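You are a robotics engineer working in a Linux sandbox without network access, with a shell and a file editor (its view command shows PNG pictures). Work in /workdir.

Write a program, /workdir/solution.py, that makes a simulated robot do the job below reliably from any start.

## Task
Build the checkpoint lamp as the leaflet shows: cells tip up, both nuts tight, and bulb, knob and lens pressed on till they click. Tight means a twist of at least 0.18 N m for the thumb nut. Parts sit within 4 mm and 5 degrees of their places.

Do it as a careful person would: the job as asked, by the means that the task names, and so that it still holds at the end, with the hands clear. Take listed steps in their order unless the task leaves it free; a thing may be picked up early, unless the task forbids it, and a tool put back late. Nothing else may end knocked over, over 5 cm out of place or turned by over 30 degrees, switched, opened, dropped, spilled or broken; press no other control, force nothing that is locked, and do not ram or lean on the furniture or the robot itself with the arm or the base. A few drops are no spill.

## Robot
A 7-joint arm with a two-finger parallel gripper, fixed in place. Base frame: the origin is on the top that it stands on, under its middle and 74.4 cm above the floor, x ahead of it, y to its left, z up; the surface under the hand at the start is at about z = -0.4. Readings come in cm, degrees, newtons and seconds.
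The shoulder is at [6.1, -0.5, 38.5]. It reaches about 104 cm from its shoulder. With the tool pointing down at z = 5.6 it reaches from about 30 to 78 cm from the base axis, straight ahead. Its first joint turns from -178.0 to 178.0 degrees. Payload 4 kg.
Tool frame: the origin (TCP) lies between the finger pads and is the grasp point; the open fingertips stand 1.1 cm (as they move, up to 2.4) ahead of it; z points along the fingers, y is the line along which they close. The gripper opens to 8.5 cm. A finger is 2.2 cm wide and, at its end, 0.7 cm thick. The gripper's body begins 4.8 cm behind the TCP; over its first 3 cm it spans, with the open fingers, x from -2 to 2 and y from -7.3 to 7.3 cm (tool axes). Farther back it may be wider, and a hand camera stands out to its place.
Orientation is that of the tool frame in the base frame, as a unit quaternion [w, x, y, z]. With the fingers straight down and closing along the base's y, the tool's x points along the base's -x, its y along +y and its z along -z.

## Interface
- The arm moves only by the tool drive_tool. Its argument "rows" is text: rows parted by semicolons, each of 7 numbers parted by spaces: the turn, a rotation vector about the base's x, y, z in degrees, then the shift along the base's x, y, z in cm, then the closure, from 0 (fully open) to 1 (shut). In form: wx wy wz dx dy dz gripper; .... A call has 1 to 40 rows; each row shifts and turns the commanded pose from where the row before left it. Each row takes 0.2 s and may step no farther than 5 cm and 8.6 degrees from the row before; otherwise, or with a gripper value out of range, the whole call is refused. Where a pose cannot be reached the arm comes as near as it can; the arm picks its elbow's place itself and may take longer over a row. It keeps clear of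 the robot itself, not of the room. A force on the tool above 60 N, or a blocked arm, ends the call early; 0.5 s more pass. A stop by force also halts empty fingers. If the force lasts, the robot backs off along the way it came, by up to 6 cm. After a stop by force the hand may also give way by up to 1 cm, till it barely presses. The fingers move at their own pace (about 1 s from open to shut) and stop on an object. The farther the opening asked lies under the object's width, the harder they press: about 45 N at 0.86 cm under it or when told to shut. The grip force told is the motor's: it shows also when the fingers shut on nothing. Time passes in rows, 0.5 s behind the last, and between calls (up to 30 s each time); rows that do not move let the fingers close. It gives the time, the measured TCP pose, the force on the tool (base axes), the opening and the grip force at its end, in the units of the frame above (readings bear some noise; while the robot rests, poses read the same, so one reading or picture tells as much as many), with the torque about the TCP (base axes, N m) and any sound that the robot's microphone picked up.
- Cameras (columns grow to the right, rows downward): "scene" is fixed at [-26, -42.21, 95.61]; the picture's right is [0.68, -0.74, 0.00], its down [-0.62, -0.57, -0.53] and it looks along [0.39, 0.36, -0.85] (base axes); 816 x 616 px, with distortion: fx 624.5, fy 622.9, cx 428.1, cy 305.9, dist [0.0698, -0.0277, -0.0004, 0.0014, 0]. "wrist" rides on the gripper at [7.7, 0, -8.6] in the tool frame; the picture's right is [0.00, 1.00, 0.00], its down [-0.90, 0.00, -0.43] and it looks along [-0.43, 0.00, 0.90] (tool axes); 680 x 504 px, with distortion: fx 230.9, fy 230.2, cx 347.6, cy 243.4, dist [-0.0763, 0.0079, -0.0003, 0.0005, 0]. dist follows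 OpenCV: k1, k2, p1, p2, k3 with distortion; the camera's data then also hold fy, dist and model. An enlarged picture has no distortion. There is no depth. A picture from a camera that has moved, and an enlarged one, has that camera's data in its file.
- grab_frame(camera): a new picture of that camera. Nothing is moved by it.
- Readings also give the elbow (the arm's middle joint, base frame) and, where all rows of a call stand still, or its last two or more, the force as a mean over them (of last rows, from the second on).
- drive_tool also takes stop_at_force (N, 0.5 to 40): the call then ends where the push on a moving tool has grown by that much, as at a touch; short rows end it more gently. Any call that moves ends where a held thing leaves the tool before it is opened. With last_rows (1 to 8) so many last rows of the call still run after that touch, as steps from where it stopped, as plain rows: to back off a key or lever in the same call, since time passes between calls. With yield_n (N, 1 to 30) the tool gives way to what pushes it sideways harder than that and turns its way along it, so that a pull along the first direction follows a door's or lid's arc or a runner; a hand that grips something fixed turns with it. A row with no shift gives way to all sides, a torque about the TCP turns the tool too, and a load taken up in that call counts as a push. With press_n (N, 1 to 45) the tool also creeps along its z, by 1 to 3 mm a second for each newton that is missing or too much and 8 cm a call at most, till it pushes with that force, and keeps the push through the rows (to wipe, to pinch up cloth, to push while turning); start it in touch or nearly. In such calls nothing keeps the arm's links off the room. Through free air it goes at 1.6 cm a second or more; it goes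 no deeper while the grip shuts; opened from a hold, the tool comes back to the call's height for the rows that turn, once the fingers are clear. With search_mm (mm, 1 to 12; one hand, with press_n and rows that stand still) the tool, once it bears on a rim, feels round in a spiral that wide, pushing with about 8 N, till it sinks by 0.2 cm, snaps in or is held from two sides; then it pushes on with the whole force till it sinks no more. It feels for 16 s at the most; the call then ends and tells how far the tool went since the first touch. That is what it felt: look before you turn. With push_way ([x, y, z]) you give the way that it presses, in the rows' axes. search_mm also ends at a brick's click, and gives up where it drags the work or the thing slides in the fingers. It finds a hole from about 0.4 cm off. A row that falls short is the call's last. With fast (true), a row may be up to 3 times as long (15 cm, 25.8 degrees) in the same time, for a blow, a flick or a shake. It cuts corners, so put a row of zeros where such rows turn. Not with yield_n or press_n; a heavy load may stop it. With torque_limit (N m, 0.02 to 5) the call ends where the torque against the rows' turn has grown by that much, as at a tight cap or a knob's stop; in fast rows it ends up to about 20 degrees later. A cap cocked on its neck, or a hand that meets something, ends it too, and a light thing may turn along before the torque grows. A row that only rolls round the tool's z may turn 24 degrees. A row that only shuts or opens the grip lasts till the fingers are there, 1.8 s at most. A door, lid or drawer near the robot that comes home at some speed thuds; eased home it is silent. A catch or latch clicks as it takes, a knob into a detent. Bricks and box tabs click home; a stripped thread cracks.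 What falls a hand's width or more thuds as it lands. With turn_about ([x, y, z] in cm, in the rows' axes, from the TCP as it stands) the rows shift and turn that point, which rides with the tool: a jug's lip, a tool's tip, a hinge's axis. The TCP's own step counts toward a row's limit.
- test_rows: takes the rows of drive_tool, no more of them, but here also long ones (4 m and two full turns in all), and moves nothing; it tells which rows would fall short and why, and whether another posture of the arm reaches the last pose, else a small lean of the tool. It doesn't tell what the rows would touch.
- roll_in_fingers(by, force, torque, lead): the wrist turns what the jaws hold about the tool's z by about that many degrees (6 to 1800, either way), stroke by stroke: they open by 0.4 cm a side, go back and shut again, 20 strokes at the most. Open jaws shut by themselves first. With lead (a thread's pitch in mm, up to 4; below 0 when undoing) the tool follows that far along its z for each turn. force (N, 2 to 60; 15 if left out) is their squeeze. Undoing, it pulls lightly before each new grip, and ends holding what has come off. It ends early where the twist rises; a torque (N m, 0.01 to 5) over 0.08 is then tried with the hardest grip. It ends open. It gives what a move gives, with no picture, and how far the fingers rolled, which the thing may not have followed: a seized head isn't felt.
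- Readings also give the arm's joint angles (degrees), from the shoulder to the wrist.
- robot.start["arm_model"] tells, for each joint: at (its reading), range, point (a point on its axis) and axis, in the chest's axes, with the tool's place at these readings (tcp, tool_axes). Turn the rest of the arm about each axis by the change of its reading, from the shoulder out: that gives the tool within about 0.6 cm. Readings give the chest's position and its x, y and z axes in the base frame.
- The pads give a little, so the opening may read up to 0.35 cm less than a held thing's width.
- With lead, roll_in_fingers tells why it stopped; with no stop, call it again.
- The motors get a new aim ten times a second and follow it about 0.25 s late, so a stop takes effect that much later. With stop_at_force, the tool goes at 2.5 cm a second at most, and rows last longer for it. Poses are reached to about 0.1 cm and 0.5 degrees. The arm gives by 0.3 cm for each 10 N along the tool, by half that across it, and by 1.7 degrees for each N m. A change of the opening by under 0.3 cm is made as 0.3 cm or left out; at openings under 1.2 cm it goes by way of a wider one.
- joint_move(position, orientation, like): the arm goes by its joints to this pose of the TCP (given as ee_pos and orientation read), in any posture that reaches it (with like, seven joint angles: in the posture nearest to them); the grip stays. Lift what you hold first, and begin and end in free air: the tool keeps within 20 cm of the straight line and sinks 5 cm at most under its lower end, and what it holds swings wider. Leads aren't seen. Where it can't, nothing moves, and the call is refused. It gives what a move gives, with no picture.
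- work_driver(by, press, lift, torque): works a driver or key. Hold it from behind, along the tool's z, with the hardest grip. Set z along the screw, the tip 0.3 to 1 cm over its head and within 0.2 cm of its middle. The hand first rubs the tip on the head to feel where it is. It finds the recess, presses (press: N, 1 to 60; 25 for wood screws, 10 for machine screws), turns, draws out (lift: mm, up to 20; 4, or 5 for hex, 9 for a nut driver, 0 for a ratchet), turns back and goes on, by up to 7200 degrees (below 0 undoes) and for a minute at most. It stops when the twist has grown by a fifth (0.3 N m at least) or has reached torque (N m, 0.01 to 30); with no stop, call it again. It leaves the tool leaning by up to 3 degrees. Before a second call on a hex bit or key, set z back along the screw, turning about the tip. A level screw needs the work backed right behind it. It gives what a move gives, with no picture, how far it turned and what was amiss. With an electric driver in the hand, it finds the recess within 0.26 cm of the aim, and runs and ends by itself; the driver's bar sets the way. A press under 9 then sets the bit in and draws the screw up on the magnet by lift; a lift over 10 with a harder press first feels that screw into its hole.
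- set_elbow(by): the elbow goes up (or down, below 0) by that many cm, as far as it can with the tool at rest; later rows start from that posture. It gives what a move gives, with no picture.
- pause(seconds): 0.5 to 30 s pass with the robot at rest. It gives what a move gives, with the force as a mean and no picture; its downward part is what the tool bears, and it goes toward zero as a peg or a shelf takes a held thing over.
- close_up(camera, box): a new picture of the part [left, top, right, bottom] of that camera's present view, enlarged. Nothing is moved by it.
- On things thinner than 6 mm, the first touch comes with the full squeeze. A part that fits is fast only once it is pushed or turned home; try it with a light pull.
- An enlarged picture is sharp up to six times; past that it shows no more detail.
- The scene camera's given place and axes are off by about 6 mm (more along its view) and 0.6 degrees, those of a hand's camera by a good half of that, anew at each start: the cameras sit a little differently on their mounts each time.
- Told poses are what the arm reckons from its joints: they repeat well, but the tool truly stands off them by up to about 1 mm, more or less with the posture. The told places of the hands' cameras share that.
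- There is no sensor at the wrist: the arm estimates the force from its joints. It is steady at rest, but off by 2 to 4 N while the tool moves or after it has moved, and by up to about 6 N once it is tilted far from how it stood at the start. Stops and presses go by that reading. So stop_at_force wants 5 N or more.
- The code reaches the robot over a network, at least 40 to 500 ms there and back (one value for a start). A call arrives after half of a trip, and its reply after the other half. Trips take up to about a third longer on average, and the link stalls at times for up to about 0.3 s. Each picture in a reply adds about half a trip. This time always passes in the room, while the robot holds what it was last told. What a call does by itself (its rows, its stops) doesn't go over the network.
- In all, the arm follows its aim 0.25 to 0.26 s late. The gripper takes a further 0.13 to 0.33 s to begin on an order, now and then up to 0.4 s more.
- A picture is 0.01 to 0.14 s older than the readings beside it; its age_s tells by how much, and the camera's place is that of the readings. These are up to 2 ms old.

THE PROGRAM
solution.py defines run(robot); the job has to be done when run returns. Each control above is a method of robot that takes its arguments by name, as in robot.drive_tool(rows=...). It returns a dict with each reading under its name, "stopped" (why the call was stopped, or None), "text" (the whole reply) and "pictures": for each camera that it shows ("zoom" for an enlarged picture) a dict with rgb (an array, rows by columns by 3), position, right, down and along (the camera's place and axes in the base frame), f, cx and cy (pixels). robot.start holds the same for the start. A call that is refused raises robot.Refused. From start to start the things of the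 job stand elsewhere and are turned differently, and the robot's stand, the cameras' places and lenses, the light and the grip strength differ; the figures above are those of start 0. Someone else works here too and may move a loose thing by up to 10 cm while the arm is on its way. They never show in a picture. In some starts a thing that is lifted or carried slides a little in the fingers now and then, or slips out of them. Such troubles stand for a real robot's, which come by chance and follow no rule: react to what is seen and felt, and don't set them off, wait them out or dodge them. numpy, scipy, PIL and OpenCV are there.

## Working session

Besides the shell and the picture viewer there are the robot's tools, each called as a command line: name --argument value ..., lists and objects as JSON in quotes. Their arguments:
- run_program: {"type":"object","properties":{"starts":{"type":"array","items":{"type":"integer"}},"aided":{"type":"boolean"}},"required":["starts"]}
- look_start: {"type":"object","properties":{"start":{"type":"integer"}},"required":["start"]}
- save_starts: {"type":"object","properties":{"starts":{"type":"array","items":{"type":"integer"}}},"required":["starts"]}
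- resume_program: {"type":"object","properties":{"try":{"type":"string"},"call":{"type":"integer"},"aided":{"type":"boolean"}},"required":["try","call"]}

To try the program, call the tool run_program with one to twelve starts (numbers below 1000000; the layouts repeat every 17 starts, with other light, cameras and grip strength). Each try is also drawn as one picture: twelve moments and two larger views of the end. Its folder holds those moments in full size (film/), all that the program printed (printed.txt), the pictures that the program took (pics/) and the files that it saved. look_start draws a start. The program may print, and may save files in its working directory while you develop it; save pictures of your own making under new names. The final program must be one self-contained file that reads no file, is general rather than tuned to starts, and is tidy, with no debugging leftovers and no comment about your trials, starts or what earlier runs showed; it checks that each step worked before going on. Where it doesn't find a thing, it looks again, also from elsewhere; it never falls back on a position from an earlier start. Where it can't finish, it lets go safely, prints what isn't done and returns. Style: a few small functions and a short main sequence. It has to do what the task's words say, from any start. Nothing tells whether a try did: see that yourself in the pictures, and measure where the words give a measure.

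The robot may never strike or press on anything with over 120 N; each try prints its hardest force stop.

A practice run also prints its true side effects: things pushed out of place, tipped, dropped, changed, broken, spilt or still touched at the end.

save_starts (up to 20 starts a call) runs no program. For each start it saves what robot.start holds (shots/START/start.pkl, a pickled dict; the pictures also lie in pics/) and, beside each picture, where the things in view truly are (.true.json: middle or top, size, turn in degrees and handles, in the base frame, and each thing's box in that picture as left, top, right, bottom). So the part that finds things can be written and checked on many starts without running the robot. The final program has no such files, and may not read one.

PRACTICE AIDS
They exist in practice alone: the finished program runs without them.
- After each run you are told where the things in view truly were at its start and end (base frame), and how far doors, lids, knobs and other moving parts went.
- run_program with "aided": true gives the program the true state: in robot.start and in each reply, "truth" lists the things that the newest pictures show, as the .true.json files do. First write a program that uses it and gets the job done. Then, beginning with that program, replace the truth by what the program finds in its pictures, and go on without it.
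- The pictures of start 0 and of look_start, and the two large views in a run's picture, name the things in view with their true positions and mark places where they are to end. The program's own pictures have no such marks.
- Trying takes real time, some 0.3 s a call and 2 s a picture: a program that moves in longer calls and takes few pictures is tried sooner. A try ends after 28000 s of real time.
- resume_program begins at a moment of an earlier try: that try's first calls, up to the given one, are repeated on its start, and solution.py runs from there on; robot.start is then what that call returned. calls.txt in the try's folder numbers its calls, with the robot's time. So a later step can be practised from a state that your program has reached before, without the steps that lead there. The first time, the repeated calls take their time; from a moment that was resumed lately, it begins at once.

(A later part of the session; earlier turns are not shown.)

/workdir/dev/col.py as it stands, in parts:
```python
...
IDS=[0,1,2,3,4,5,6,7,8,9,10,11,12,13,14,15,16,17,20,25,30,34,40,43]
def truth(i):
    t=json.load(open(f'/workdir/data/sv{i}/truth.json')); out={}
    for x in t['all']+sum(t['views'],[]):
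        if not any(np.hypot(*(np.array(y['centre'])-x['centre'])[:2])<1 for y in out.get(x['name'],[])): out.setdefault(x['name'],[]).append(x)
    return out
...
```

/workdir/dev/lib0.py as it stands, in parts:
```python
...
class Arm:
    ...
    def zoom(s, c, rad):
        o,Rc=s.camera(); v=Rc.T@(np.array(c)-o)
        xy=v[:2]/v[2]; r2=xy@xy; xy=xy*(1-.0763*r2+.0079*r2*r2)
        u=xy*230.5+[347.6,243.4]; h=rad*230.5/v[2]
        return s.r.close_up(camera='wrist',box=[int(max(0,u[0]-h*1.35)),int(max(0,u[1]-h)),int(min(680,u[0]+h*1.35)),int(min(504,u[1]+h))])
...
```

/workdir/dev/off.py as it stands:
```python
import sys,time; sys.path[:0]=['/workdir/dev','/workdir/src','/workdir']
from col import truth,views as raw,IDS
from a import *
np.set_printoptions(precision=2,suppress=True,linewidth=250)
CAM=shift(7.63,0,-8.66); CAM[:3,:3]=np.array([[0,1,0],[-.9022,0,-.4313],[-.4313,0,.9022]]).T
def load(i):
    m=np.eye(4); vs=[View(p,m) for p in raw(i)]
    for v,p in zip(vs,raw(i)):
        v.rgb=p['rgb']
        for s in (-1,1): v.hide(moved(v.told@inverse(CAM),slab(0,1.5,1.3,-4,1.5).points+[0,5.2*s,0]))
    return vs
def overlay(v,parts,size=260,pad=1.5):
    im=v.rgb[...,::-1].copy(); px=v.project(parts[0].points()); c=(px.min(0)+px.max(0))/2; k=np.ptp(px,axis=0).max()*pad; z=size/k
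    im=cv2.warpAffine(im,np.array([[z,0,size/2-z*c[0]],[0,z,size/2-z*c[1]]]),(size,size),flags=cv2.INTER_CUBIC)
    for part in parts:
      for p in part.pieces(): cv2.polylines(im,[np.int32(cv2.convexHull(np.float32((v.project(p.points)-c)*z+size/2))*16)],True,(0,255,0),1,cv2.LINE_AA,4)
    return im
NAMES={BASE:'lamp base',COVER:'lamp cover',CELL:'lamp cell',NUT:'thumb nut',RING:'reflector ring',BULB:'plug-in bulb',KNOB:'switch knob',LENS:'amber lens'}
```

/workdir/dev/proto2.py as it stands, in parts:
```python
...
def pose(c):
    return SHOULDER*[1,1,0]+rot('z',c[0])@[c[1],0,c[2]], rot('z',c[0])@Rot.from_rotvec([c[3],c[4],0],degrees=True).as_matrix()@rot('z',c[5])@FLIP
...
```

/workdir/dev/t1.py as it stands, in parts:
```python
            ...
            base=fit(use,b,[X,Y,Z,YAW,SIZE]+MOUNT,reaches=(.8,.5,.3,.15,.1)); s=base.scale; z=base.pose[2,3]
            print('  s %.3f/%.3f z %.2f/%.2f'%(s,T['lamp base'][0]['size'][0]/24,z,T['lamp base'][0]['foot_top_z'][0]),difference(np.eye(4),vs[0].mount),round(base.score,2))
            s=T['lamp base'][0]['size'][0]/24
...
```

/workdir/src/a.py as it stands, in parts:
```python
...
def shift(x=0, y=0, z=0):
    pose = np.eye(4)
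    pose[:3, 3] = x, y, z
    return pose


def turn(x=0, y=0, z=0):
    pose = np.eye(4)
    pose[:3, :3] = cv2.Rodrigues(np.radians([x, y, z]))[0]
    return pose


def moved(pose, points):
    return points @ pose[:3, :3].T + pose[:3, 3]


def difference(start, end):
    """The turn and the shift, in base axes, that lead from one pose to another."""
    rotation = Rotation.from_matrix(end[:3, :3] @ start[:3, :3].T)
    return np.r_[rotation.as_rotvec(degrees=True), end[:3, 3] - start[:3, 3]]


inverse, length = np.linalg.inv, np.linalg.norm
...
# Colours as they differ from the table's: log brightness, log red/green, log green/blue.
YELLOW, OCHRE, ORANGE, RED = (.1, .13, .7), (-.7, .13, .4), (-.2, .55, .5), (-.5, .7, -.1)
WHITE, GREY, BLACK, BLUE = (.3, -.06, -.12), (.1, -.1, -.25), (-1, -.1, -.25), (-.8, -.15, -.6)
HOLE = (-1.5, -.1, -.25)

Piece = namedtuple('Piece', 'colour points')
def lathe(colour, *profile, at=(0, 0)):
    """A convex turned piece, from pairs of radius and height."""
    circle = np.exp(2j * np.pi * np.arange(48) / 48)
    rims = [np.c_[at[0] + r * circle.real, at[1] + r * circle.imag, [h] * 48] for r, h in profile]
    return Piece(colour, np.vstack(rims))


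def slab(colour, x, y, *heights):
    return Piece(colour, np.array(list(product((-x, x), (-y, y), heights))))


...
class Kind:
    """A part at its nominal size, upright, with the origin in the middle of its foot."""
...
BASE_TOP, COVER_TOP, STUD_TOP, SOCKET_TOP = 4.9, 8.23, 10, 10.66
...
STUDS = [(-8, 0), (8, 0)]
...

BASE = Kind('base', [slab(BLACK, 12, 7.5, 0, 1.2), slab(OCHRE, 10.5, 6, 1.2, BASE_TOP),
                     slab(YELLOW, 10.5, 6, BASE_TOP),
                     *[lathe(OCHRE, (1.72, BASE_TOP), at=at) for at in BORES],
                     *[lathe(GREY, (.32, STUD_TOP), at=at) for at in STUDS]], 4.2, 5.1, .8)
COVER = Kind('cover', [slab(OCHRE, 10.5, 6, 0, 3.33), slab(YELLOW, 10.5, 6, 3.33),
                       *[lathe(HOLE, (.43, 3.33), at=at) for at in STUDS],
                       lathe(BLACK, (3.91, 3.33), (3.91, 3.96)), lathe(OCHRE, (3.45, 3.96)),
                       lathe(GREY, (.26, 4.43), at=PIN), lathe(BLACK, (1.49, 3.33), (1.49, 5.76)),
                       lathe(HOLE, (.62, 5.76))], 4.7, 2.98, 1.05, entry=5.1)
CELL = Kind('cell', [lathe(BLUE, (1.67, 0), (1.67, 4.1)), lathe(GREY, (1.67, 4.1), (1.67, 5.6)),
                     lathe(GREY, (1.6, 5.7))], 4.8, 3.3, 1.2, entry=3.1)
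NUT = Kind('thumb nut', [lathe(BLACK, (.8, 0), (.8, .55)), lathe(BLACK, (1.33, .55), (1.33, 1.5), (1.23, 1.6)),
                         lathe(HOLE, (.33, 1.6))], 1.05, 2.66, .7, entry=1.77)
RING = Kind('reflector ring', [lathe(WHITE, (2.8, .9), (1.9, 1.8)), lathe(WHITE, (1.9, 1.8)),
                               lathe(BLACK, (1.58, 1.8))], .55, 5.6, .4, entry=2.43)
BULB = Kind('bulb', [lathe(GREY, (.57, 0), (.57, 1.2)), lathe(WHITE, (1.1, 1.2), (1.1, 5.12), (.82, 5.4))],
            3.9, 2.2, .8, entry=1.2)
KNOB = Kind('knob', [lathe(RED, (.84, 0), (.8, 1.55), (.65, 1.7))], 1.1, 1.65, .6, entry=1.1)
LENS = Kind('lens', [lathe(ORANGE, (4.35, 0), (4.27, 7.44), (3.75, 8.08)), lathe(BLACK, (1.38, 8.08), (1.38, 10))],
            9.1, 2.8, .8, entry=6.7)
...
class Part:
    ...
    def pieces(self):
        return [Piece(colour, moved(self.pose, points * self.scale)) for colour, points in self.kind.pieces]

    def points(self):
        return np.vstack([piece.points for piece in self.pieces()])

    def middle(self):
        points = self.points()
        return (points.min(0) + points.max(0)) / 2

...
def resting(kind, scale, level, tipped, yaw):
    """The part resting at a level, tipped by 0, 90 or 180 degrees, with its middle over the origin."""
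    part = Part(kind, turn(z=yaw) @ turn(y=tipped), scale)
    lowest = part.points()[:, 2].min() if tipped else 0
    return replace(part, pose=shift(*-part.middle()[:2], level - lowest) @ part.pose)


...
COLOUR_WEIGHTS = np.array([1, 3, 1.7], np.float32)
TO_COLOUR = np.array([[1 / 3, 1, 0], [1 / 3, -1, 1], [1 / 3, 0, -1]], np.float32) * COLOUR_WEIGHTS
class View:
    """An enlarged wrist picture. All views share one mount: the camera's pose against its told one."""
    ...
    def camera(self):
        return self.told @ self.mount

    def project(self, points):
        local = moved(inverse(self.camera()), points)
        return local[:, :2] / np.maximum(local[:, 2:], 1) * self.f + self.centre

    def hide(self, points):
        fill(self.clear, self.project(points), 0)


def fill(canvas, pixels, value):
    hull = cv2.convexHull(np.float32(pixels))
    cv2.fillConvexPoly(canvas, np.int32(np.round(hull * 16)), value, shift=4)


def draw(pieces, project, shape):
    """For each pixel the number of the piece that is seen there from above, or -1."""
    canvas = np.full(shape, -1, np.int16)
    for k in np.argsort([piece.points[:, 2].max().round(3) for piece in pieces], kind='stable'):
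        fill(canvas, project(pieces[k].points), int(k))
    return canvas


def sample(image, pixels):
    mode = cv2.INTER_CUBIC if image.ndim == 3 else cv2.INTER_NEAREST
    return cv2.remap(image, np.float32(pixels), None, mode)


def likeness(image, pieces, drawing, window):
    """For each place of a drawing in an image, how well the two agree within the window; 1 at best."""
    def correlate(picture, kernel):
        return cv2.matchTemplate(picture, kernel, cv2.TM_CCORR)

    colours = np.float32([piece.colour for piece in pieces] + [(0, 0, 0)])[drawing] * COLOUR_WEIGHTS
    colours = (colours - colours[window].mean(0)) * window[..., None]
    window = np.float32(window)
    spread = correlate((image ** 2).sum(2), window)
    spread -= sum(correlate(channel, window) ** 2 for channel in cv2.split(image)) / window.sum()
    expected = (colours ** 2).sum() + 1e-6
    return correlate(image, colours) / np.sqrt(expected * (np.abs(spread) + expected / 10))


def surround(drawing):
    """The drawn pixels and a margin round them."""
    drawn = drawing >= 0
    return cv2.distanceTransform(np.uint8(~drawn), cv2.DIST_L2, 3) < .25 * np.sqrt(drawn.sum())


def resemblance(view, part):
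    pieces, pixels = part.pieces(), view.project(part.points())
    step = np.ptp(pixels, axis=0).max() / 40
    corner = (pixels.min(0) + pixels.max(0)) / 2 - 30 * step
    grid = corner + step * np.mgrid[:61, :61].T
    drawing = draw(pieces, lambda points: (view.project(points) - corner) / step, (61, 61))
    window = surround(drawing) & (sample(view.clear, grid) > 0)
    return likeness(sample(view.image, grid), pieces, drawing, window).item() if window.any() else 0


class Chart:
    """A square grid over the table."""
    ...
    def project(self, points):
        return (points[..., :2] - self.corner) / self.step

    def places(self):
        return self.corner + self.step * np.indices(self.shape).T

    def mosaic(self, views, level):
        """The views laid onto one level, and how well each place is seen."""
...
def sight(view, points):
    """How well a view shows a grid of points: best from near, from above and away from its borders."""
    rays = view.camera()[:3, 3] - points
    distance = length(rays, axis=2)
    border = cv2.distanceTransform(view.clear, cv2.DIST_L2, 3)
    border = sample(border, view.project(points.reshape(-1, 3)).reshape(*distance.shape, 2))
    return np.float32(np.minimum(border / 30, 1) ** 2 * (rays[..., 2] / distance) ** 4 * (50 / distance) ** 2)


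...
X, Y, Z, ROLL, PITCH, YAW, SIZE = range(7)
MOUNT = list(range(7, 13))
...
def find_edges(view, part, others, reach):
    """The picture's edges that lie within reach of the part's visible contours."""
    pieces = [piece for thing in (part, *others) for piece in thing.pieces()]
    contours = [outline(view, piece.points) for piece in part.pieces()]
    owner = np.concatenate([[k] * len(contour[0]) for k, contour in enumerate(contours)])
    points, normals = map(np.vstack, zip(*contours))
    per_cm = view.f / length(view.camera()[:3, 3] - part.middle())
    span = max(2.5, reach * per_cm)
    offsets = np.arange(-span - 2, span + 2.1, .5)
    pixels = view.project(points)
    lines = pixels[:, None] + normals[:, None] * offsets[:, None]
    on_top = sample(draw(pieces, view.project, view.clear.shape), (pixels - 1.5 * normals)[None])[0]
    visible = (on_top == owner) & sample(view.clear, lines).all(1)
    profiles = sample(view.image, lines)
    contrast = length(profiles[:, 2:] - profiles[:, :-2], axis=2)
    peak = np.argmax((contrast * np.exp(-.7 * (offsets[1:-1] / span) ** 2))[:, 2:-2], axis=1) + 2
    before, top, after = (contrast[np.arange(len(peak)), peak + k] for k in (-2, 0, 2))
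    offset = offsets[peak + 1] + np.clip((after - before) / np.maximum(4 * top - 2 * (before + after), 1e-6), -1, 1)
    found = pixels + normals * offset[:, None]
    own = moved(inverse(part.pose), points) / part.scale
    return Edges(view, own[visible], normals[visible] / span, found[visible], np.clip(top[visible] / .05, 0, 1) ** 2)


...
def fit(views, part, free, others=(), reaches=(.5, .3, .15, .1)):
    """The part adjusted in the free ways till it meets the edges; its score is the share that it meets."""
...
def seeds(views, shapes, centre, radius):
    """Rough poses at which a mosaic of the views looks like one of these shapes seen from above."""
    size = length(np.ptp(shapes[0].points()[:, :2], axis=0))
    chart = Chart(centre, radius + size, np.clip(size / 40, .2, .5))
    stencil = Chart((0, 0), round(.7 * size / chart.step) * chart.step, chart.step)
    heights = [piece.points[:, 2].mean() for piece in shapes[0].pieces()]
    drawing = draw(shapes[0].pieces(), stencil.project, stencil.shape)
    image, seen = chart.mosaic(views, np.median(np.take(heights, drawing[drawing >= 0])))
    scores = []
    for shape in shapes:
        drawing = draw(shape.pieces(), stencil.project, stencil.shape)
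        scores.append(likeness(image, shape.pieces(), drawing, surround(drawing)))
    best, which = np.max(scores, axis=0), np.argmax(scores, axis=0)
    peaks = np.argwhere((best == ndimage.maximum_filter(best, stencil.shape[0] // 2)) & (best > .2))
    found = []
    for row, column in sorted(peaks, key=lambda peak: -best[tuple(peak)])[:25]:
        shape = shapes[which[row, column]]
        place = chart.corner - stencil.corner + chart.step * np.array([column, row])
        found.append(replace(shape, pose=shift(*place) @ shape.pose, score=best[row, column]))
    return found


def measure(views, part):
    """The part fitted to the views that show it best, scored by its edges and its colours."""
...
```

```bash
cd /workdir/dev && ls ../data/cal11 ../data/geo0 | tr '\n' ' ' | sed 's/[0-9]*_[a-z]*.json//g'; cat >> off.py <<'E'
import json,glob
def loadv(files,m=None):
    m=np.eye(4) if m is None else m; out=[]
    for f in files:
        j=json.load(open(f[:-3]+'json')); j['rgb']=cv2.imread(f)[...,::-1].copy(); v=View(j,m); v.rgb=j['rgb']; v.name=f; out.append(v)
    return out
def sheet(ims,cols,out='/workdir/m.png'):
    ims=list(ims)+[ims[0]*0]*(-len(ims)%cols); cv2.imwrite(out,np.vstack([np.hstack(ims[k:k+cols]) for k in range(0,len(ims),cols)]))
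E
cat > t2.py <<'E'
from off import *
vs=loadv(sorted(glob.glob('../data/cal11/*zoom.png')))
for v in vs:
    for s in (-1,1): v.hide(moved(v.told@inverse(CAM),slab(0,1.5,1.3,-4,1.5).points+[0,5.2*s,0]))
b=Part(BASE,shift(34.3,10.2,-.2)@turn(z=81.6),.97)
vs=[v for v in vs if sight(v,b.middle()[None,None]).item()>.02]
b=fit(vs,b,[X,Y,Z,YAW,SIZE]+MOUNT,reaches=(.8,.5,.3,.15,.1,.1)); print(b.pose[:3,3],b.scale,b.score,difference(np.eye(4),vs[0].mount),[v.name[-12:] for v in vs])
sheet([overlay(v,[b],520,1.05) for v in vs[:6]],3)
E
python3 t2.py
```

```text
../data/cal11:  000_scene.png  000_wrist.png  004_wrist.png  006_zoom.png  009_zoom.png  011_zoom.png  013_zoom.png  016_zoom.png  018_zoom.png  021_zoom.png  023_zoom.png  026_zoom.png  028_zoom.png  031_zoom.png  033_zoom.png  035_zoom.png  038_zoom.png  040_zoom.png  042_zoom.png  045_zoom.png  047_zoom.png  049_zoom.png  052_zoom.png  054_zoom.png  057_zoom.png  060_zoom.png  062_zoom.png  065_zoom.png  067_zoom.png  069_zoom.png  072_zoom.png  074_zoom.png  077_zoom.png  079_zoom.png  082_zoom.png  084_zoom.png  086_zoom.png  088_zoom.png  091_zoom.png  093_zoom.png  ../data/geo0:  000_scene.png  000_wrist.png  004_wrist.png  007_zoom.png  010_zoom.png  013_zoom.png  015_zoom.png  018_zoom.png  020_zoom.png  023_zoom.png  026_zoom.png  030_zoom.png  033_zoom.png  035_zoom.png  038_zoom.png  041_zoom.png  042_zoom.png  047_zoom.png  052_zoom.png  057_zoom.png  062_zoom.png  066_zoom.png  071_zoom.png  074_wrist.png  076_wrist.png  079_wrist.png  083_zoom.png  085_zoom.png  087_zoom.png [34.33 10.19 -0.11] 0.970469634713719 0.7346936238609214 [ 0.43 -0.11  0.01  0.21 -0.01  0.09] ['006_zoom.png', '009_zoom.png', '011_zoom.png', '013_zoom.png', '016_zoom.png', '018_zoom.png', '021_zoom.png', '023_zoom.png', '026_zoom.png',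 '028_zoom.png', '031_zoom.png', '033_zoom.png', '035_zoom.png', '038_zoom.png', '040_zoom.png', '042_zoom.png', '045_zoom.png', '047_zoom.png', '049_zoom.png', '052_zoom.png', '054_zoom.png', '057_zoom.png', '060_zoom.png', '062_zoom.png', '065_zoom.png', '067_zoom.png', '069_zoom.png', '072_zoom.png', '074_zoom.png', '077_zoom.png', '079_zoom.png', '082_zoom.png', '084_zoom.png', '086_zoom.png', '088_zoom.png', '091_zoom.png', '093_zoom.png']
```

View /workdir/m.png

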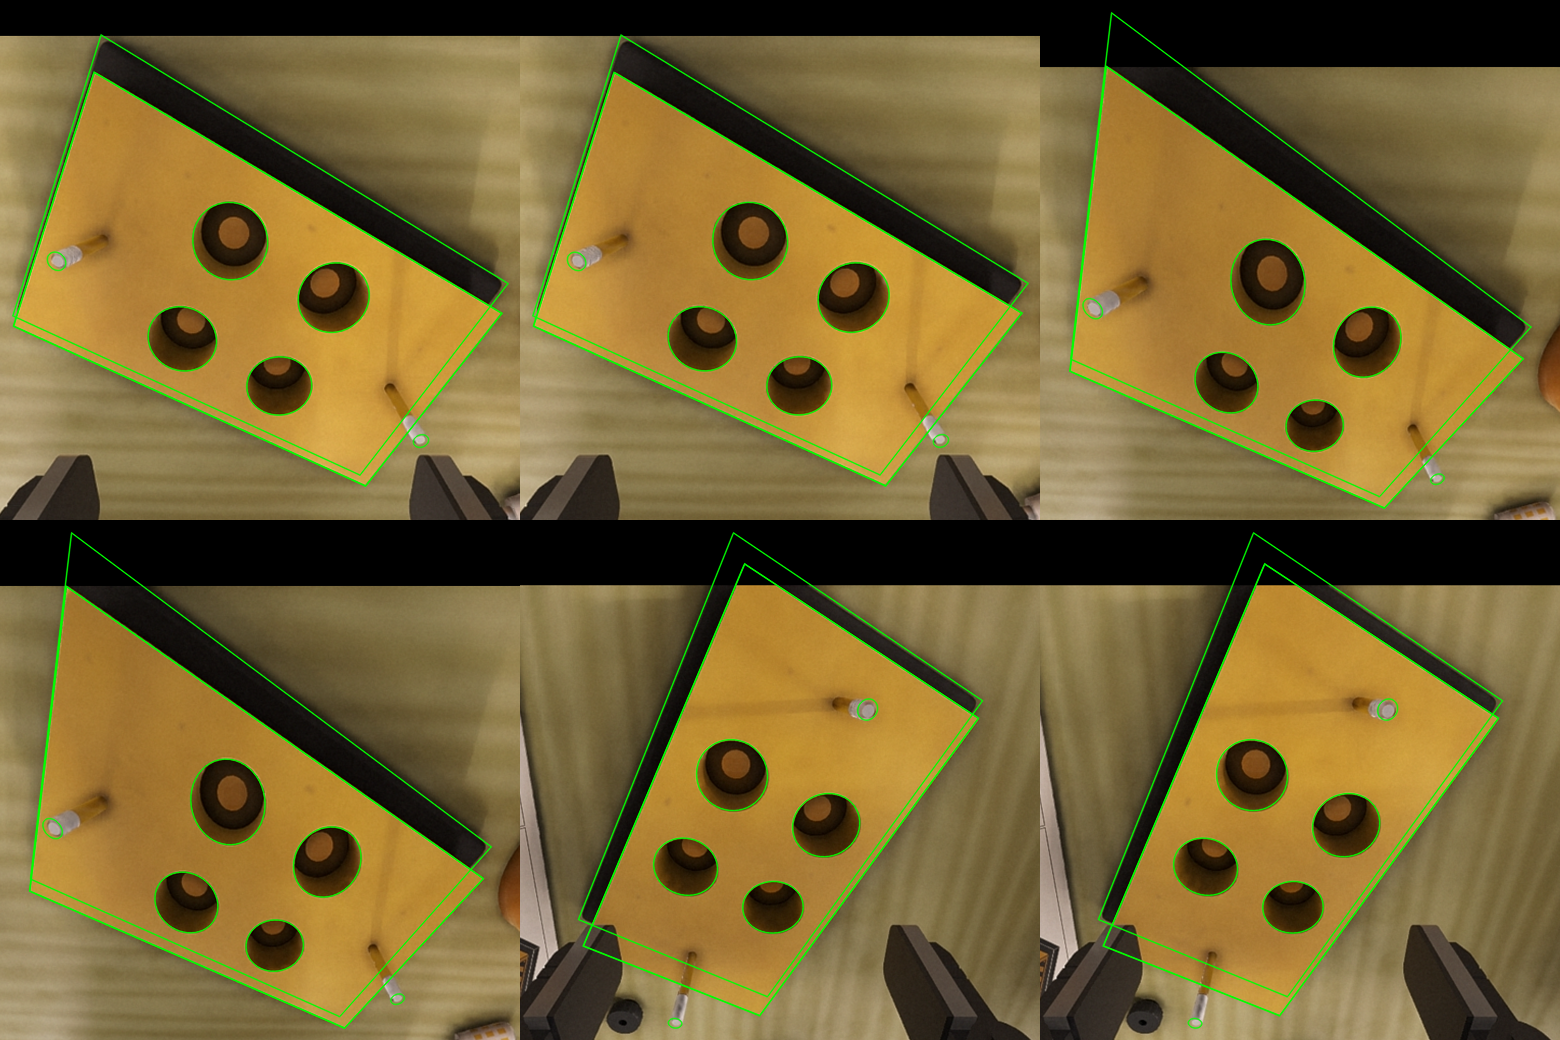

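```bash
cd /workdir/dev && cat >> off.py <<'E'
from scipy.optimize import least_squares
def dims(vs,part,make,x0,reaches=(.3,.15,.1,.1),freexy=False):
    "fit model dimensions"
    x=np.r_[x0,0,0] if freexy else np.array(x0,float); n=len(x0)
    def mk(x): return replace(part,kind=replace(part.kind,pieces=make(*x[:n])),pose=shift(*x[n:])@part.pose)
    for reach in reaches:
        es=[find_edges(v,mk(x),(),reach) for v in vs]
        def res(x):
            out=[]
            for e in es:
                hs=[cv2.convexHull(np.float32(e.view.project(p.points))) for p in mk(x).pieces()]
                d=np.array([[cv2.pointPolygonTest(h,tuple(map(float,u)),True) for h in hs] for u in e.pixels[::2]]).reshape(-1,len(hs))
                if id(e) not in own: own[id(e)]=np.array([np.argmin([abs(cv2.pointPolygonTest(h,tuple(map(float,u)),True))-1e-3*k for k,h in enumerate(hs)]) for u in e.view.project(moved(mk(x).pose,e.points*part.scale))[::2]],int)
                out.append(d[np.arange(len(d)),own[id(e)]]*e.weights[::2])
            return np.concatenate(out+[(x[:n]-x0)*2])
        own={}; r=least_squares(res,x,loss='soft_l1',f_scale=.5,diff_step=None,jac=lambda x:np.array([(res(x+d)-res(x-d))/.02 for d in np.eye(len(x))*.01]).T,max_nfev=6); x=r.x
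    print(x,np.median(abs(r.fun))); return mk(x)
E
cat > t2.py <<'E'
from off import *
np.set_printoptions(precision=3)
vs=loadv(sorted(glob.glob('../data/cal11/*zoom.png')))
for v in vs:
    for s in (-1,1): v.hide(moved(v.told@inverse(CAM),slab(0,1.5,1.3,-4,1.5).points+[0,5.2*s,0]))
b=Part(replace(BASE,pieces=BASE.pieces[2:7]),shift(34.3,10.2,-.2)@turn(z=81.6),.97)
vs=[v for v in vs if sight(v,b.middle()[None,None]).item()>.02]
b=fit(vs,b,[X,Y,Z,YAW,SIZE]+MOUNT,reaches=(.8,.5,.3,.15,.1,.1)); print(b.pose[:3,3],b.scale,b.score,difference(np.eye(4),vs[0].mount))
def mk(h,d,bev,top,sh,sr): return [Piece(BLACK,np.vstack([slab(0,12-d,7.5-d,bev,h-bev).points,slab(0,12-d-bev,7.5-d-bev,0,h).points])),slab(OCHRE,10.5,6,top,4.9)]+BASE.pieces[2:7]+[lathe(GREY,(sr,sh-1.3),(sr,sh),at=a) for a in STUDS]
c=dims(vs[::2],b,mk,[1.2,0,.2,1.2,10,.32])
sheet([overlay(v,[c],520,1.05) for v in vs[10::5]],3)
E
python3 t2.py
```

```text
[34.336 10.193 -0.159] 0.9744829792668166 0.8611956066772646 [ 0.299 -0.07   0.049  0.199 -0.068  0.072]
[1.11  0.027 0.301 1.35  9.69  0.32 ] 0.27181041846658066
```

View /workdir/m.png

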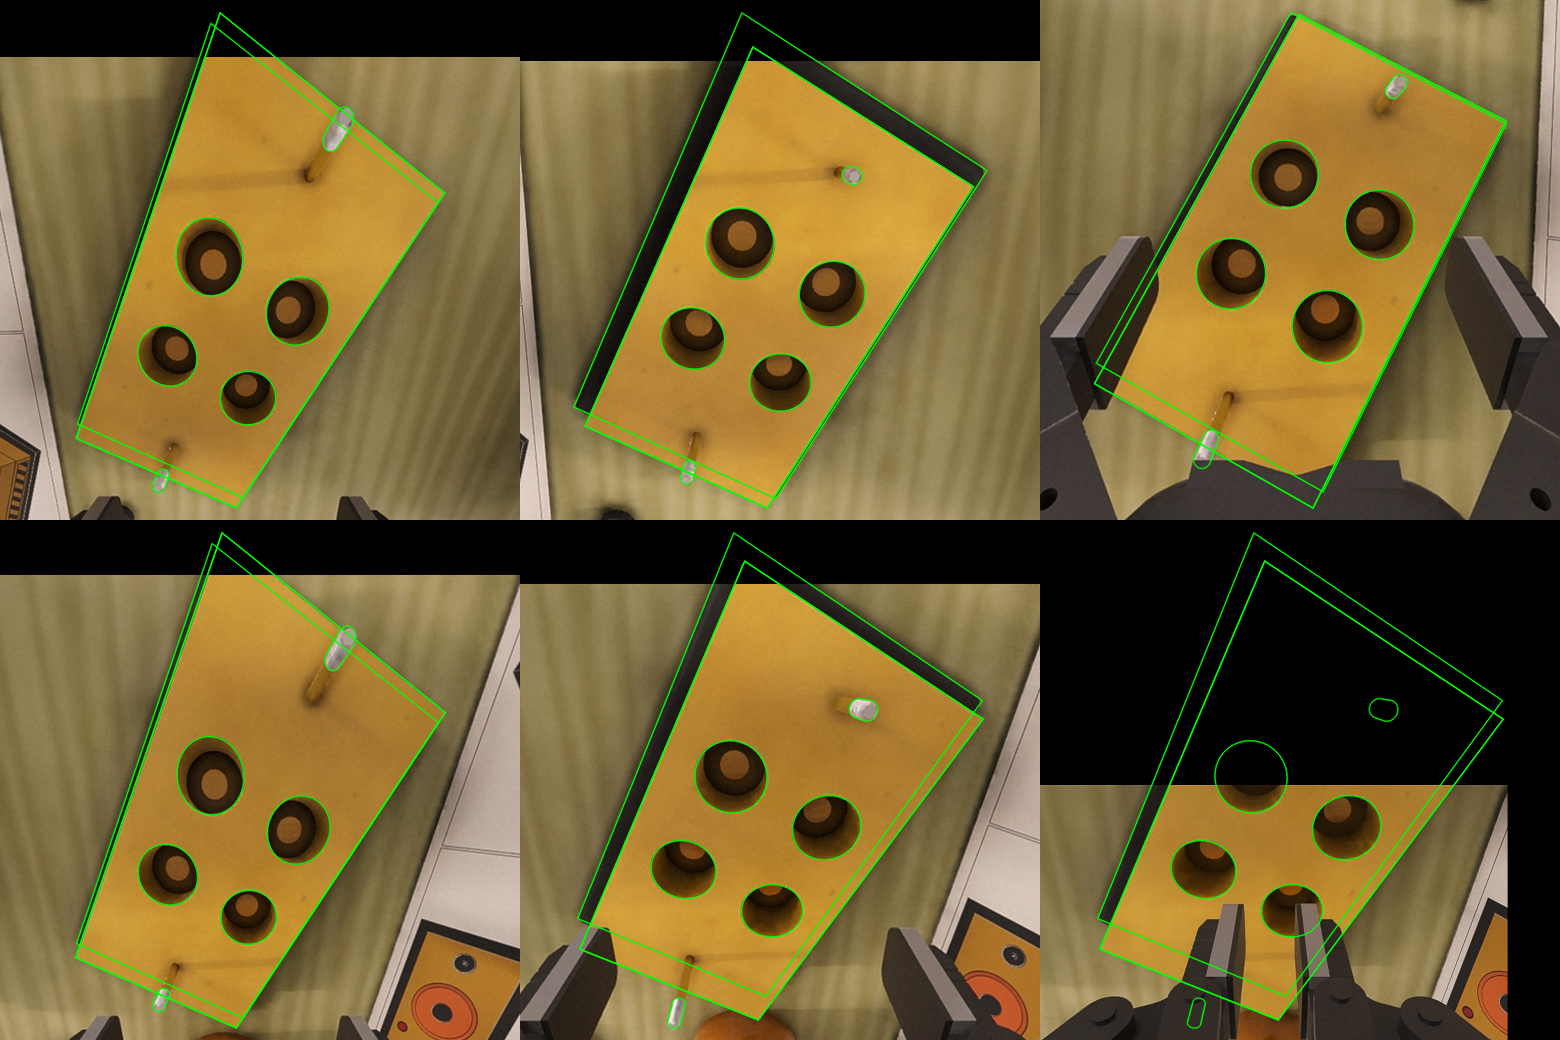

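```bash
cd /workdir/dev && python3 - <<'E'
import re
s=open('../src/a.py').read()
s=s.replace("slab(BLACK, 12, 7.5, 0, 1.2), slab(OCHRE, 10.5, 6, 1.2, BASE_TOP)","slab(BLACK, 12, 7.5, .3, .8), slab(OCHRE, 10.5, 6, 1.2, BASE_TOP)")
s=s.replace("lathe(GREY, (.32, STUD_TOP), at=at)","lathe(GREY, (.32, COVER_TOP), (.32, 9.6), (.2, STUD_TOP), at=at)")
open('../src/a.py','w').write(s)
E
cat > t3.py <<'E'
from off import *
acc={}
for i in IDS:
    T=truth(i); vs=load(i); B=T['lamp base'][0]; s=B['size'][0]/24; z=B['foot_top_z'][0]
    b=Part(BASE,shift(*B['centre'][:2],z)@turn(z=B['yaw']),s)
    fit([v for v in vs if sight(v,b.middle()[None,None]).item()>.02],b,[X,Y,YAW]+MOUNT,reaches=(.8,.5,.3,.15,.1))
    for kind,n in NAMES.items():
        for x in T[n]:
            p=resting(kind,s,z,90*(kind is BULB),x['yaw']+180*(kind is BULB)); p.pose=shift(*x['centre'][:2])@p.pose
            v=max(vs,key=lambda v:sight(v,p.middle()[None,None]).item()); p=fit([v],p,[X,Y,YAW])
            d=draw(p.pieces(),v.project,v.clear.shape); w=surround(d)&(v.clear>0)
            if not (w&(d<0)).any(): continue
            bg=v.image[w&(d<0)].mean(0)
            for k in range(len(kind.pieces)):
                if (w&(d==k)).sum()>3: acc.setdefault((kind.name,k),[]).append((v.image[w&(d==k)].mean(0)-bg)/COLOUR_WEIGHTS)
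for k,a in sorted(acc.items()): print(k,len(a),np.mean(a,0),np.std(a,0))
E
python3 t3.py; cat > t4.py <<'E'
from off import *
T=truth(17); vs=loadv(sorted(glob.glob('../data/geo0/*zoom.png'))); B=T['lamp base'][0]; s=B['size'][0]/24; z=B['foot_top_z'][0]; ims=[]
for kind,n in list(NAMES.items())[1:]:
  c=[]
  for x in T[n]:
    p=resting(kind,s,z,90*(kind is BULB),x['yaw']+180*(kind is BULB)); p.pose=shift(*x['centre'][:2])@p.pose
    c+=[(v.f/length(v.camera()[:3,3]-p.middle()),v,p) for v in vs if sight(v,p.middle()[None,None]).item()>.3]
  for _,v,p in sorted(c,key=lambda a:-a[0])[:3]:
    q=fit([v],p,[X,Y,YAW],reaches=(.8,.5,.3,.15,.1)); ims.append(overlay(v,[q],260,1.3)); cv2.putText(ims[-1],'%.2f %.2f'%(q.score,resemblance(v,q)),(3,14),0,.5,(255,255,255))
sheet(ims,6)
E
python3 t4.py
```

```text
('base', 0) 24 [-0.99 -0.01 -0.04] [0.1  0.04 0.09]
('base', 1) 2 [-0.4   0.15  0.2 ] [0.02 0.04 0.26]
('base', 2) 24 [0.08 0.12 0.74] [0.15 0.06 0.28]
('base', 3) 24 [-0.84  0.18  0.51] [0.16 0.06 0.18]
('base', 4) 24 [-0.82  0.18  0.5 ] [0.16 0.06 0.18]
('base', 5) 24 [-0.83  0.17  0.52] [0.15 0.06 0.19]
('base', 6) 24 [-0.83  0.18  0.49] [0.15 0.06 0.19]
('base', 7) 19 [ 0.26 -0.01  0.06] [0.15 0.04 0.18]
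('base', 8) 17 [0.26 0.   0.  ] [0.14 0.04 0.14]
('bulb', 0) 24 [ 0.21 -0.05 -0.14] [0.2  0.04 0.08]
('bulb', 1) 24 [ 0.41 -0.04 -0.06] [0.17 0.04 0.1 ]
('cell', 0) 95 [-0.38 -0.04 -0.19] [0.23 0.05 0.12]
('cell', 1) 96 [ 0.11 -0.04 -0.13] [0.19 0.04 0.09]
('cell', 2) 96 [ 0.36 -0.1  -0.21] [0.16 0.03 0.1 ]
('cover', 0) 4 [0.08 0.13 0.37] [0.04 0.01 0.21]
('cover', 1) 24 [-0.03  0.12  0.71] [0.09 0.05 0.23]
('cover', 2) 19 [-1.07  0.17  0.32] [0.19 0.05 0.18]
('cover', 3) 21 [-1.05  0.19  0.33] [0.19 0.04 0.18]
('cover', 4) 24 [-0.7   0.   -0.01] [0.11 0.04 0.13]
('cover', 5) 24 [-0.49  0.1   0.4 ] [0.1  0.05 0.16]
('cover', 6) 23 [-0.01  0.05  0.2 ] [0.13 0.04 0.18]
('cover', 7) 24 [-0.7  -0.07 -0.17] [0.11 0.04 0.12]
('cover', 8) 24 [-1.58 -0.13 -0.31] [0.13 0.05 0.13]
('knob', 0) 24 [-0.31  0.49 -0.09] [0.14 0.1  0.15]
('lens', 0) 24 [-0.27  0.46  0.59] [0.11 0.1  0.28]
('lens', 1) 24 [-0.64 -0.06 -0.22] [0.1  0.04 0.13]
('reflector ring', 0) 24 [ 0.18 -0.04 -0.11] [0.13 0.03 0.09]
('reflector ring', 1) 24 [ 0.34 -0.07 -0.18] [0.14 0.03 0.09]
('reflector ring', 2) 24 [-0.69 -0.03 -0.1 ] [0.12 0.02 0.07]
('thumb nut', 1) 48 [-0.53 -0.06 -0.16] [0.08 0.03 0.07]
('thumb nut', 2) 48 [-0.98 -0.09 -0.23] [0.14 0.04 0.11]
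```

View /workdir/m.png

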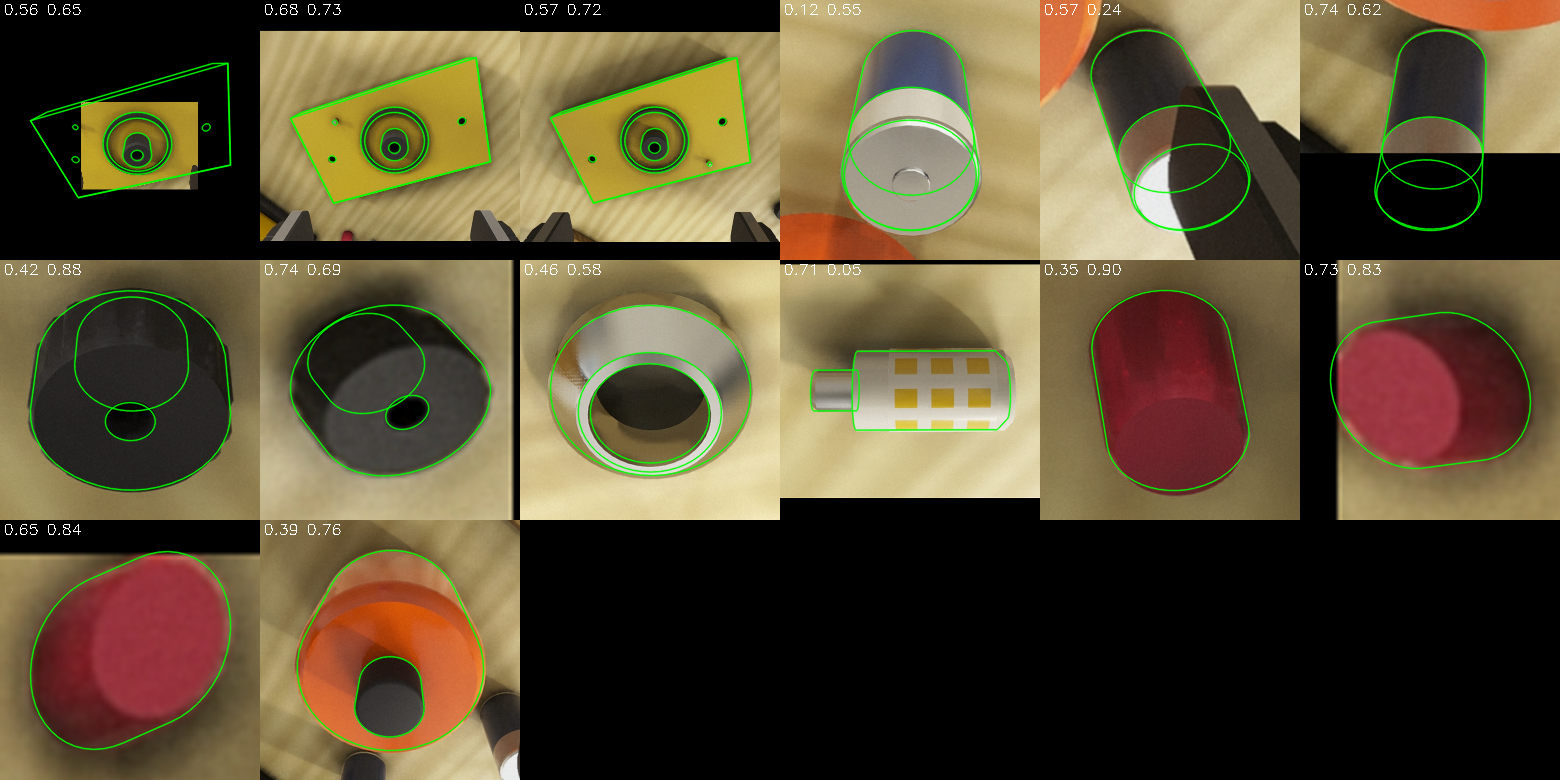

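```bash
cd /workdir/dev && python3 - <<'E'
s=open('../src/a.py').read()
def rep(a,b):
    global s
    assert a in s,a
    s=s.replace(a,b)
rep('''YELLOW, OCHRE, ORANGE, RED = (.1, .13, .7), (-.7, .13, .4), (-.2, .55, .5), (-.5, .7, -.1)
WHITE, GREY, BLACK, BLUE = (.3, -.06, -.12), (.1, -.1, -.25), (-1, -.1, -.25), (-.8, -.15, -.6)
HOLE = (-1.5, -.1, -.25)''','''YELLOW, OCHRE, ORANGE, RED = (.05, .12, .7), (-.7, .15, .45), (-.25, .5, .55), (-.3, .55, -.1)
WHITE, GREY, BLACK, HOLE = (.35, -.09, -.22), (.15, -.05, -.13), (-.7, -.05, -.15), (-1.3, -.1, -.25)
BLUE, LEMON = (-.45, -.08, -.3), (.35, 0, .2)''')
rep("lathe(GREY, (1.6, 5.7))]","lathe(WHITE, (1.6, 5.7))]")
rep("[lathe(WHITE, (2.8, .9), (1.9, 1.8))","[lathe(GREY, (2.8, .9), (1.9, 1.8))")
rep('''BULB = Kind('bulb', [lathe(GREY, (.57, 0), (.57, 1.2)), lathe(WHITE, (1.1, 1.2), (1.1, 5.12), (.82, 5.4))],
            3.9''','''BULB = Kind('bulb', [lathe(GREY, (.57, 0), (.57, 1.2)), lathe(WHITE, (1.1, 1.2), (1.1, 2.25)),
                     *[lathe(LEMON, (1.12, h), (1.12, h + .55)) for h in (2.25, 3.2, 4.15)],
                     *[lathe(WHITE, (1.12, h), (1.12, h + .4)) for h in (2.8, 3.75)],
                     lathe(WHITE, (1.1, 4.7), (1.1, 5.12), (.82, 5.4))], 3.9''')
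rep('''def draw(pieces, project, shape):
    """For each pixel the number of the piece that is seen there from above, or -1."""
    canvas = np.full(shape, -1, np.int16)
    for k in np.argsort([piece.points[:, 2].max().round(3) for piece in pieces], kind='stable'):
        fill(canvas, project(pieces[k].points), int(k))
    return canvas
''','''def draw(parts, eye, project, shape):
    """For each pixel the number of the piece that is seen there, or -1. The parts stand on one axis."""
    clouds = [piece.points for part in parts for piece in part.pieces()]
    levels = [(points - eye) @ parts[0].pose[:3, 2] for points in clouds]
    canvas = np.full(shape, -1, np.int16)
    for k in np.argsort([k / 100 - max(level.min(), -level.max()) for k, level in enumerate(levels)]):
        fill(canvas, project(clouds[k]), int(k))
    return canvas
''')
rep('''def likeness(image, pieces, drawing, window):''','''def with_edges(image):
    steepness = length(cv2.morphologyEx(image, cv2.MORPH_GRADIENT, np.ones((3, 3))), axis=2)
    return np.dstack([image, EW * cv2.blur(np.tanh(steepness / ES), (3, 3))])
EW, ES = .8, .5

def likeness(image, pieces, drawing, window):''')
rep('''    colours = np.float32([piece.colour for piece in pieces] + [(0, 0, 0)])[drawing] * COLOUR_WEIGHTS
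''','''    colours = with_edges(np.float32([piece.colour for piece in pieces] + [(0, 0, 0)])[drawing] * COLOUR_WEIGHTS)
''')
rep("draw(pieces, lambda points","draw([part], view.eye(), lambda points")
rep("likeness(sample(view.image, grid), pieces","likeness(with_edges(sample(view.image, grid)), pieces")
rep('''    def project(self, points):
        local''','''    def eye(self):
        return self.camera()[:3, 3]

    def project(self, points):
        local''')
s=s.replace("view.camera()[:3, 3]","view.eye()")
rep("    pieces = [piece for thing in (part, *others) for piece in thing.pieces()]\n","")
rep("draw(pieces, view.project, view.clear.shape)","draw([part, *others], view.eye(), view.project, view.clear.shape)")
rep("draw(shapes[0].pieces(), stencil","draw(shapes[:1], (0, 0, 100), stencil")
rep("draw(shape.pieces(), stencil","draw([shape], (0, 0, 100), stencil")
rep("    scores = []\n","    image, scores = with_edges(image), []\n")
open('../src/a.py','w').write(s)
E
cat > t1.py <<'E'
from off import *
import a
exec(sys.argv[1]); out={}
def job(i):
    cv2.setNumThreads(1)
    T=truth(i); vs=load(i); B=T['lamp base'][0]; s=B['size'][0]/24; z=B['foot_top_z'][0]; res=[]; taken=[]
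    for kind,tipped,yaws in [(BASE,0,range(0,180,10)),(COVER,0,range(0,180,10)),(LENS,0,[0]),(CELL,0,[0]),(RING,0,[0]),(NUT,0,[0]),(BULB,90,range(0,360,20)),(KNOB,0,[0])]:
        sd=seeds(vs,[resting(kind,*((s,z) if taken else (.965,-.5)),tipped,y) for y in yaws],(30,0) if kind is BASE else B['centre'],55)
        sd=[p for p in sd if not any(cv2.pointPolygonTest(cv2.convexHull(np.float32(q.points()[:,:2])),tuple(p.middle()[:2]),True)>-1 for q in taken)][:10]
        ms=[measure(vs,p) for p in sd]; o=np.argsort([-p.score for p in ms])
        ok=lambda p:min(np.hypot(*(p.middle()-x['centre'])[:2]) for x in T[NAMES[kind]])<1
        good=[k for k in o if ok(ms[k])]; bad=[k for k in o if not ok(ms[k])][:1]
        f=lambda k:f'#{k} {sd[k].score:.2f} e{ms[k].edge:.2f} l{ms[k].like:.2f} n{ms[k].n}'
        res.append((kind.name,i,len(T[NAMES[kind]])-len(good),ms[good[-1]].score if good else 0,ms[bad[0]].score if bad else 0,f(good[-1]) if good else '',f(bad[0])+str(ms[bad[0]].middle()[:2].round()) if bad else '',max(good,default=0)))
        if kind is BULB and good and ms[good[0]].pose[:3,2]@turn(z=T['plug-in bulb'][0]['yaw'])[:3,0]>-.99: print(i,'bulb reversed')
        taken+=[ms[k] for k in good]
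        if kind is BASE:
            b=Part(BASE,shift(*B['centre'][:2],z)@turn(z=B['yaw']),s)
            fit([v for v in vs if sight(v,b.middle()[None,None]).item()>.02],b,[X,Y,YAW]+MOUNT,reaches=(.8,.5,.3,.15,.1))
    return res
from multiprocessing import Pool
for r in sum(Pool(2).map(job,IDS),[]): out.setdefault(r[0],[]).append(r[1:])
for k,r in out.items():
    g=min(r,key=lambda x:x[2]); b=max(r,key=lambda x:x[3])
    print(f'{k}: missed',[x[0] for x in r if x[1]],'rank',max(x[6] for x in r),f'good mean {np.mean([x[2] for x in r]):.2f} min {g[2]:.2f} @{g[0]} {g[4]} | bad mean {np.mean([x[3] for x in r]):.2f} max {b[3]:.2f} @{b[0]} {b[5]}')
E
time OMP_NUM_THREADS=1 python3 t1.py pass
```

```text
4 bulb reversed
base: missed [] rank 1 good mean 0.41 min 0.20 @12 #0 0.58 e0.33 l0.61 n3 | bad mean 0.16 max 0.26 @7 #1 0.64 e0.39 l0.65 n3[39. 31.]
cover: missed [] rank 0 good mean 0.57 min 0.47 @12 #0 0.58 e0.80 l0.59 n3 | bad mean 0.06 max 0.08 @13 #1 0.34 e0.28 l0.29 n3[44. -8.]
lens: missed [] rank 0 good mean 0.65 min 0.47 @34 #0 0.79 e0.59 l0.80 n3 | bad mean 0.07 max 0.13 @15 #1 0.38 e0.37 l0.34 n3[48. 52.]
cell: missed [] rank 7 good mean 0.49 min 0.42 @6 #1 0.80 e0.55 l0.77 n3 | bad mean 0.06 max 0.09 @6 #8 0.37 e0.23 l0.41 n1[48. 57.]
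reflector ring: missed [] rank 2 good mean 0.38 min 0.29 @6 #2 0.54 e0.52 l0.56 n3 | bad mean 0.17 max 0.24 @1 #1 0.61 e0.41 l0.57 n3[21. 14.]
thumb nut: missed [] rank 1 good mean 0.59 min 0.48 @6 #0 0.63 e0.71 l0.68 n3 | bad mean 0.17 max 0.23 @0 #5 0.44 e0.53 l0.44 n2[ 11. -28.]
bulb: missed [] rank 0 good mean 0.41 min 0.19 @14 #0 0.42 e0.44 l0.44 n3 | bad mean 0.07 max 0.09 @34 #5 0.24 e0.41 l0.23 n3[9. 4.]
knob: missed [] rank 0 good mean 0.56 min 0.42 @12 #0 0.74 e0.56 l0.74 n3 | bad mean 0.15 max 0.57 @2 #4 0.53 e0.76 l0.75 n1[88. 25.]
real	1m42.603s
user	3m19.790s
sys	0m2.258s
```

```bash
cd /workdir/dev
cat > t5.py <<'E'
from off import *
ims=[]
for i in map(int,sys.argv[1:]):
    T=truth(i); vs=load(i); B=T['lamp base'][0]; s=B['size'][0]/24; z=B['foot_top_z'][0]
    b=Part(BASE,shift(*B['centre'][:2],z)@turn(z=B['yaw']),s)
    fit([v for v in vs if sight(v,b.middle()[None,None]).item()>.02],b,[X,Y,YAW]+MOUNT,reaches=(.8,.5,.3,.15,.1))
    ch=Chart(B['centre'],70,.25); im,seen=ch.mosaic(vs,z)
    steep=length(cv2.morphologyEx(cv2.GaussianBlur(im,(0,0),.7),cv2.MORPH_GRADIENT,np.ones((3,3))),axis=2)
    warm=cv2.GaussianBlur(im[...,1]/3+im[...,2]/1.7,(0,0),2)
    near=length(ch.places()-B['centre'][:2],axis=2)<35; t=np.median(warm[near]); n=np.percentile(warm[near],8); print(i,t,n,np.percentile(steep[near],[25,50]))
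    l=im@inverse(TO_COLOUR); rgb=np.uint8(np.clip(np.exp(l)-12,0,255))[...,::-1].copy()
    rgb[warm<(t+n)/2,0]=255; rgb[steep>.3]=(0,0,255)
    ims.append(np.ascontiguousarray(rgb.transpose(1,0,2)[::-1,::-1]))
sheet(ims,3)
E
python3 t5.py 1 5 6 14 15 17
```

```text
1 0.54757726 0.2180262 [0.07 0.11]
5 0.29970324 0.14723848 [0.06 0.1 ]
6 0.43587855 0.12406231 [0.06 0.11]
14 0.52580863 0.13540813 [0.07 0.11]
15 0.3422968 0.23669231 [0.06 0.09]
17 0.70604366 0.1925165 [0.07 0.12]
```

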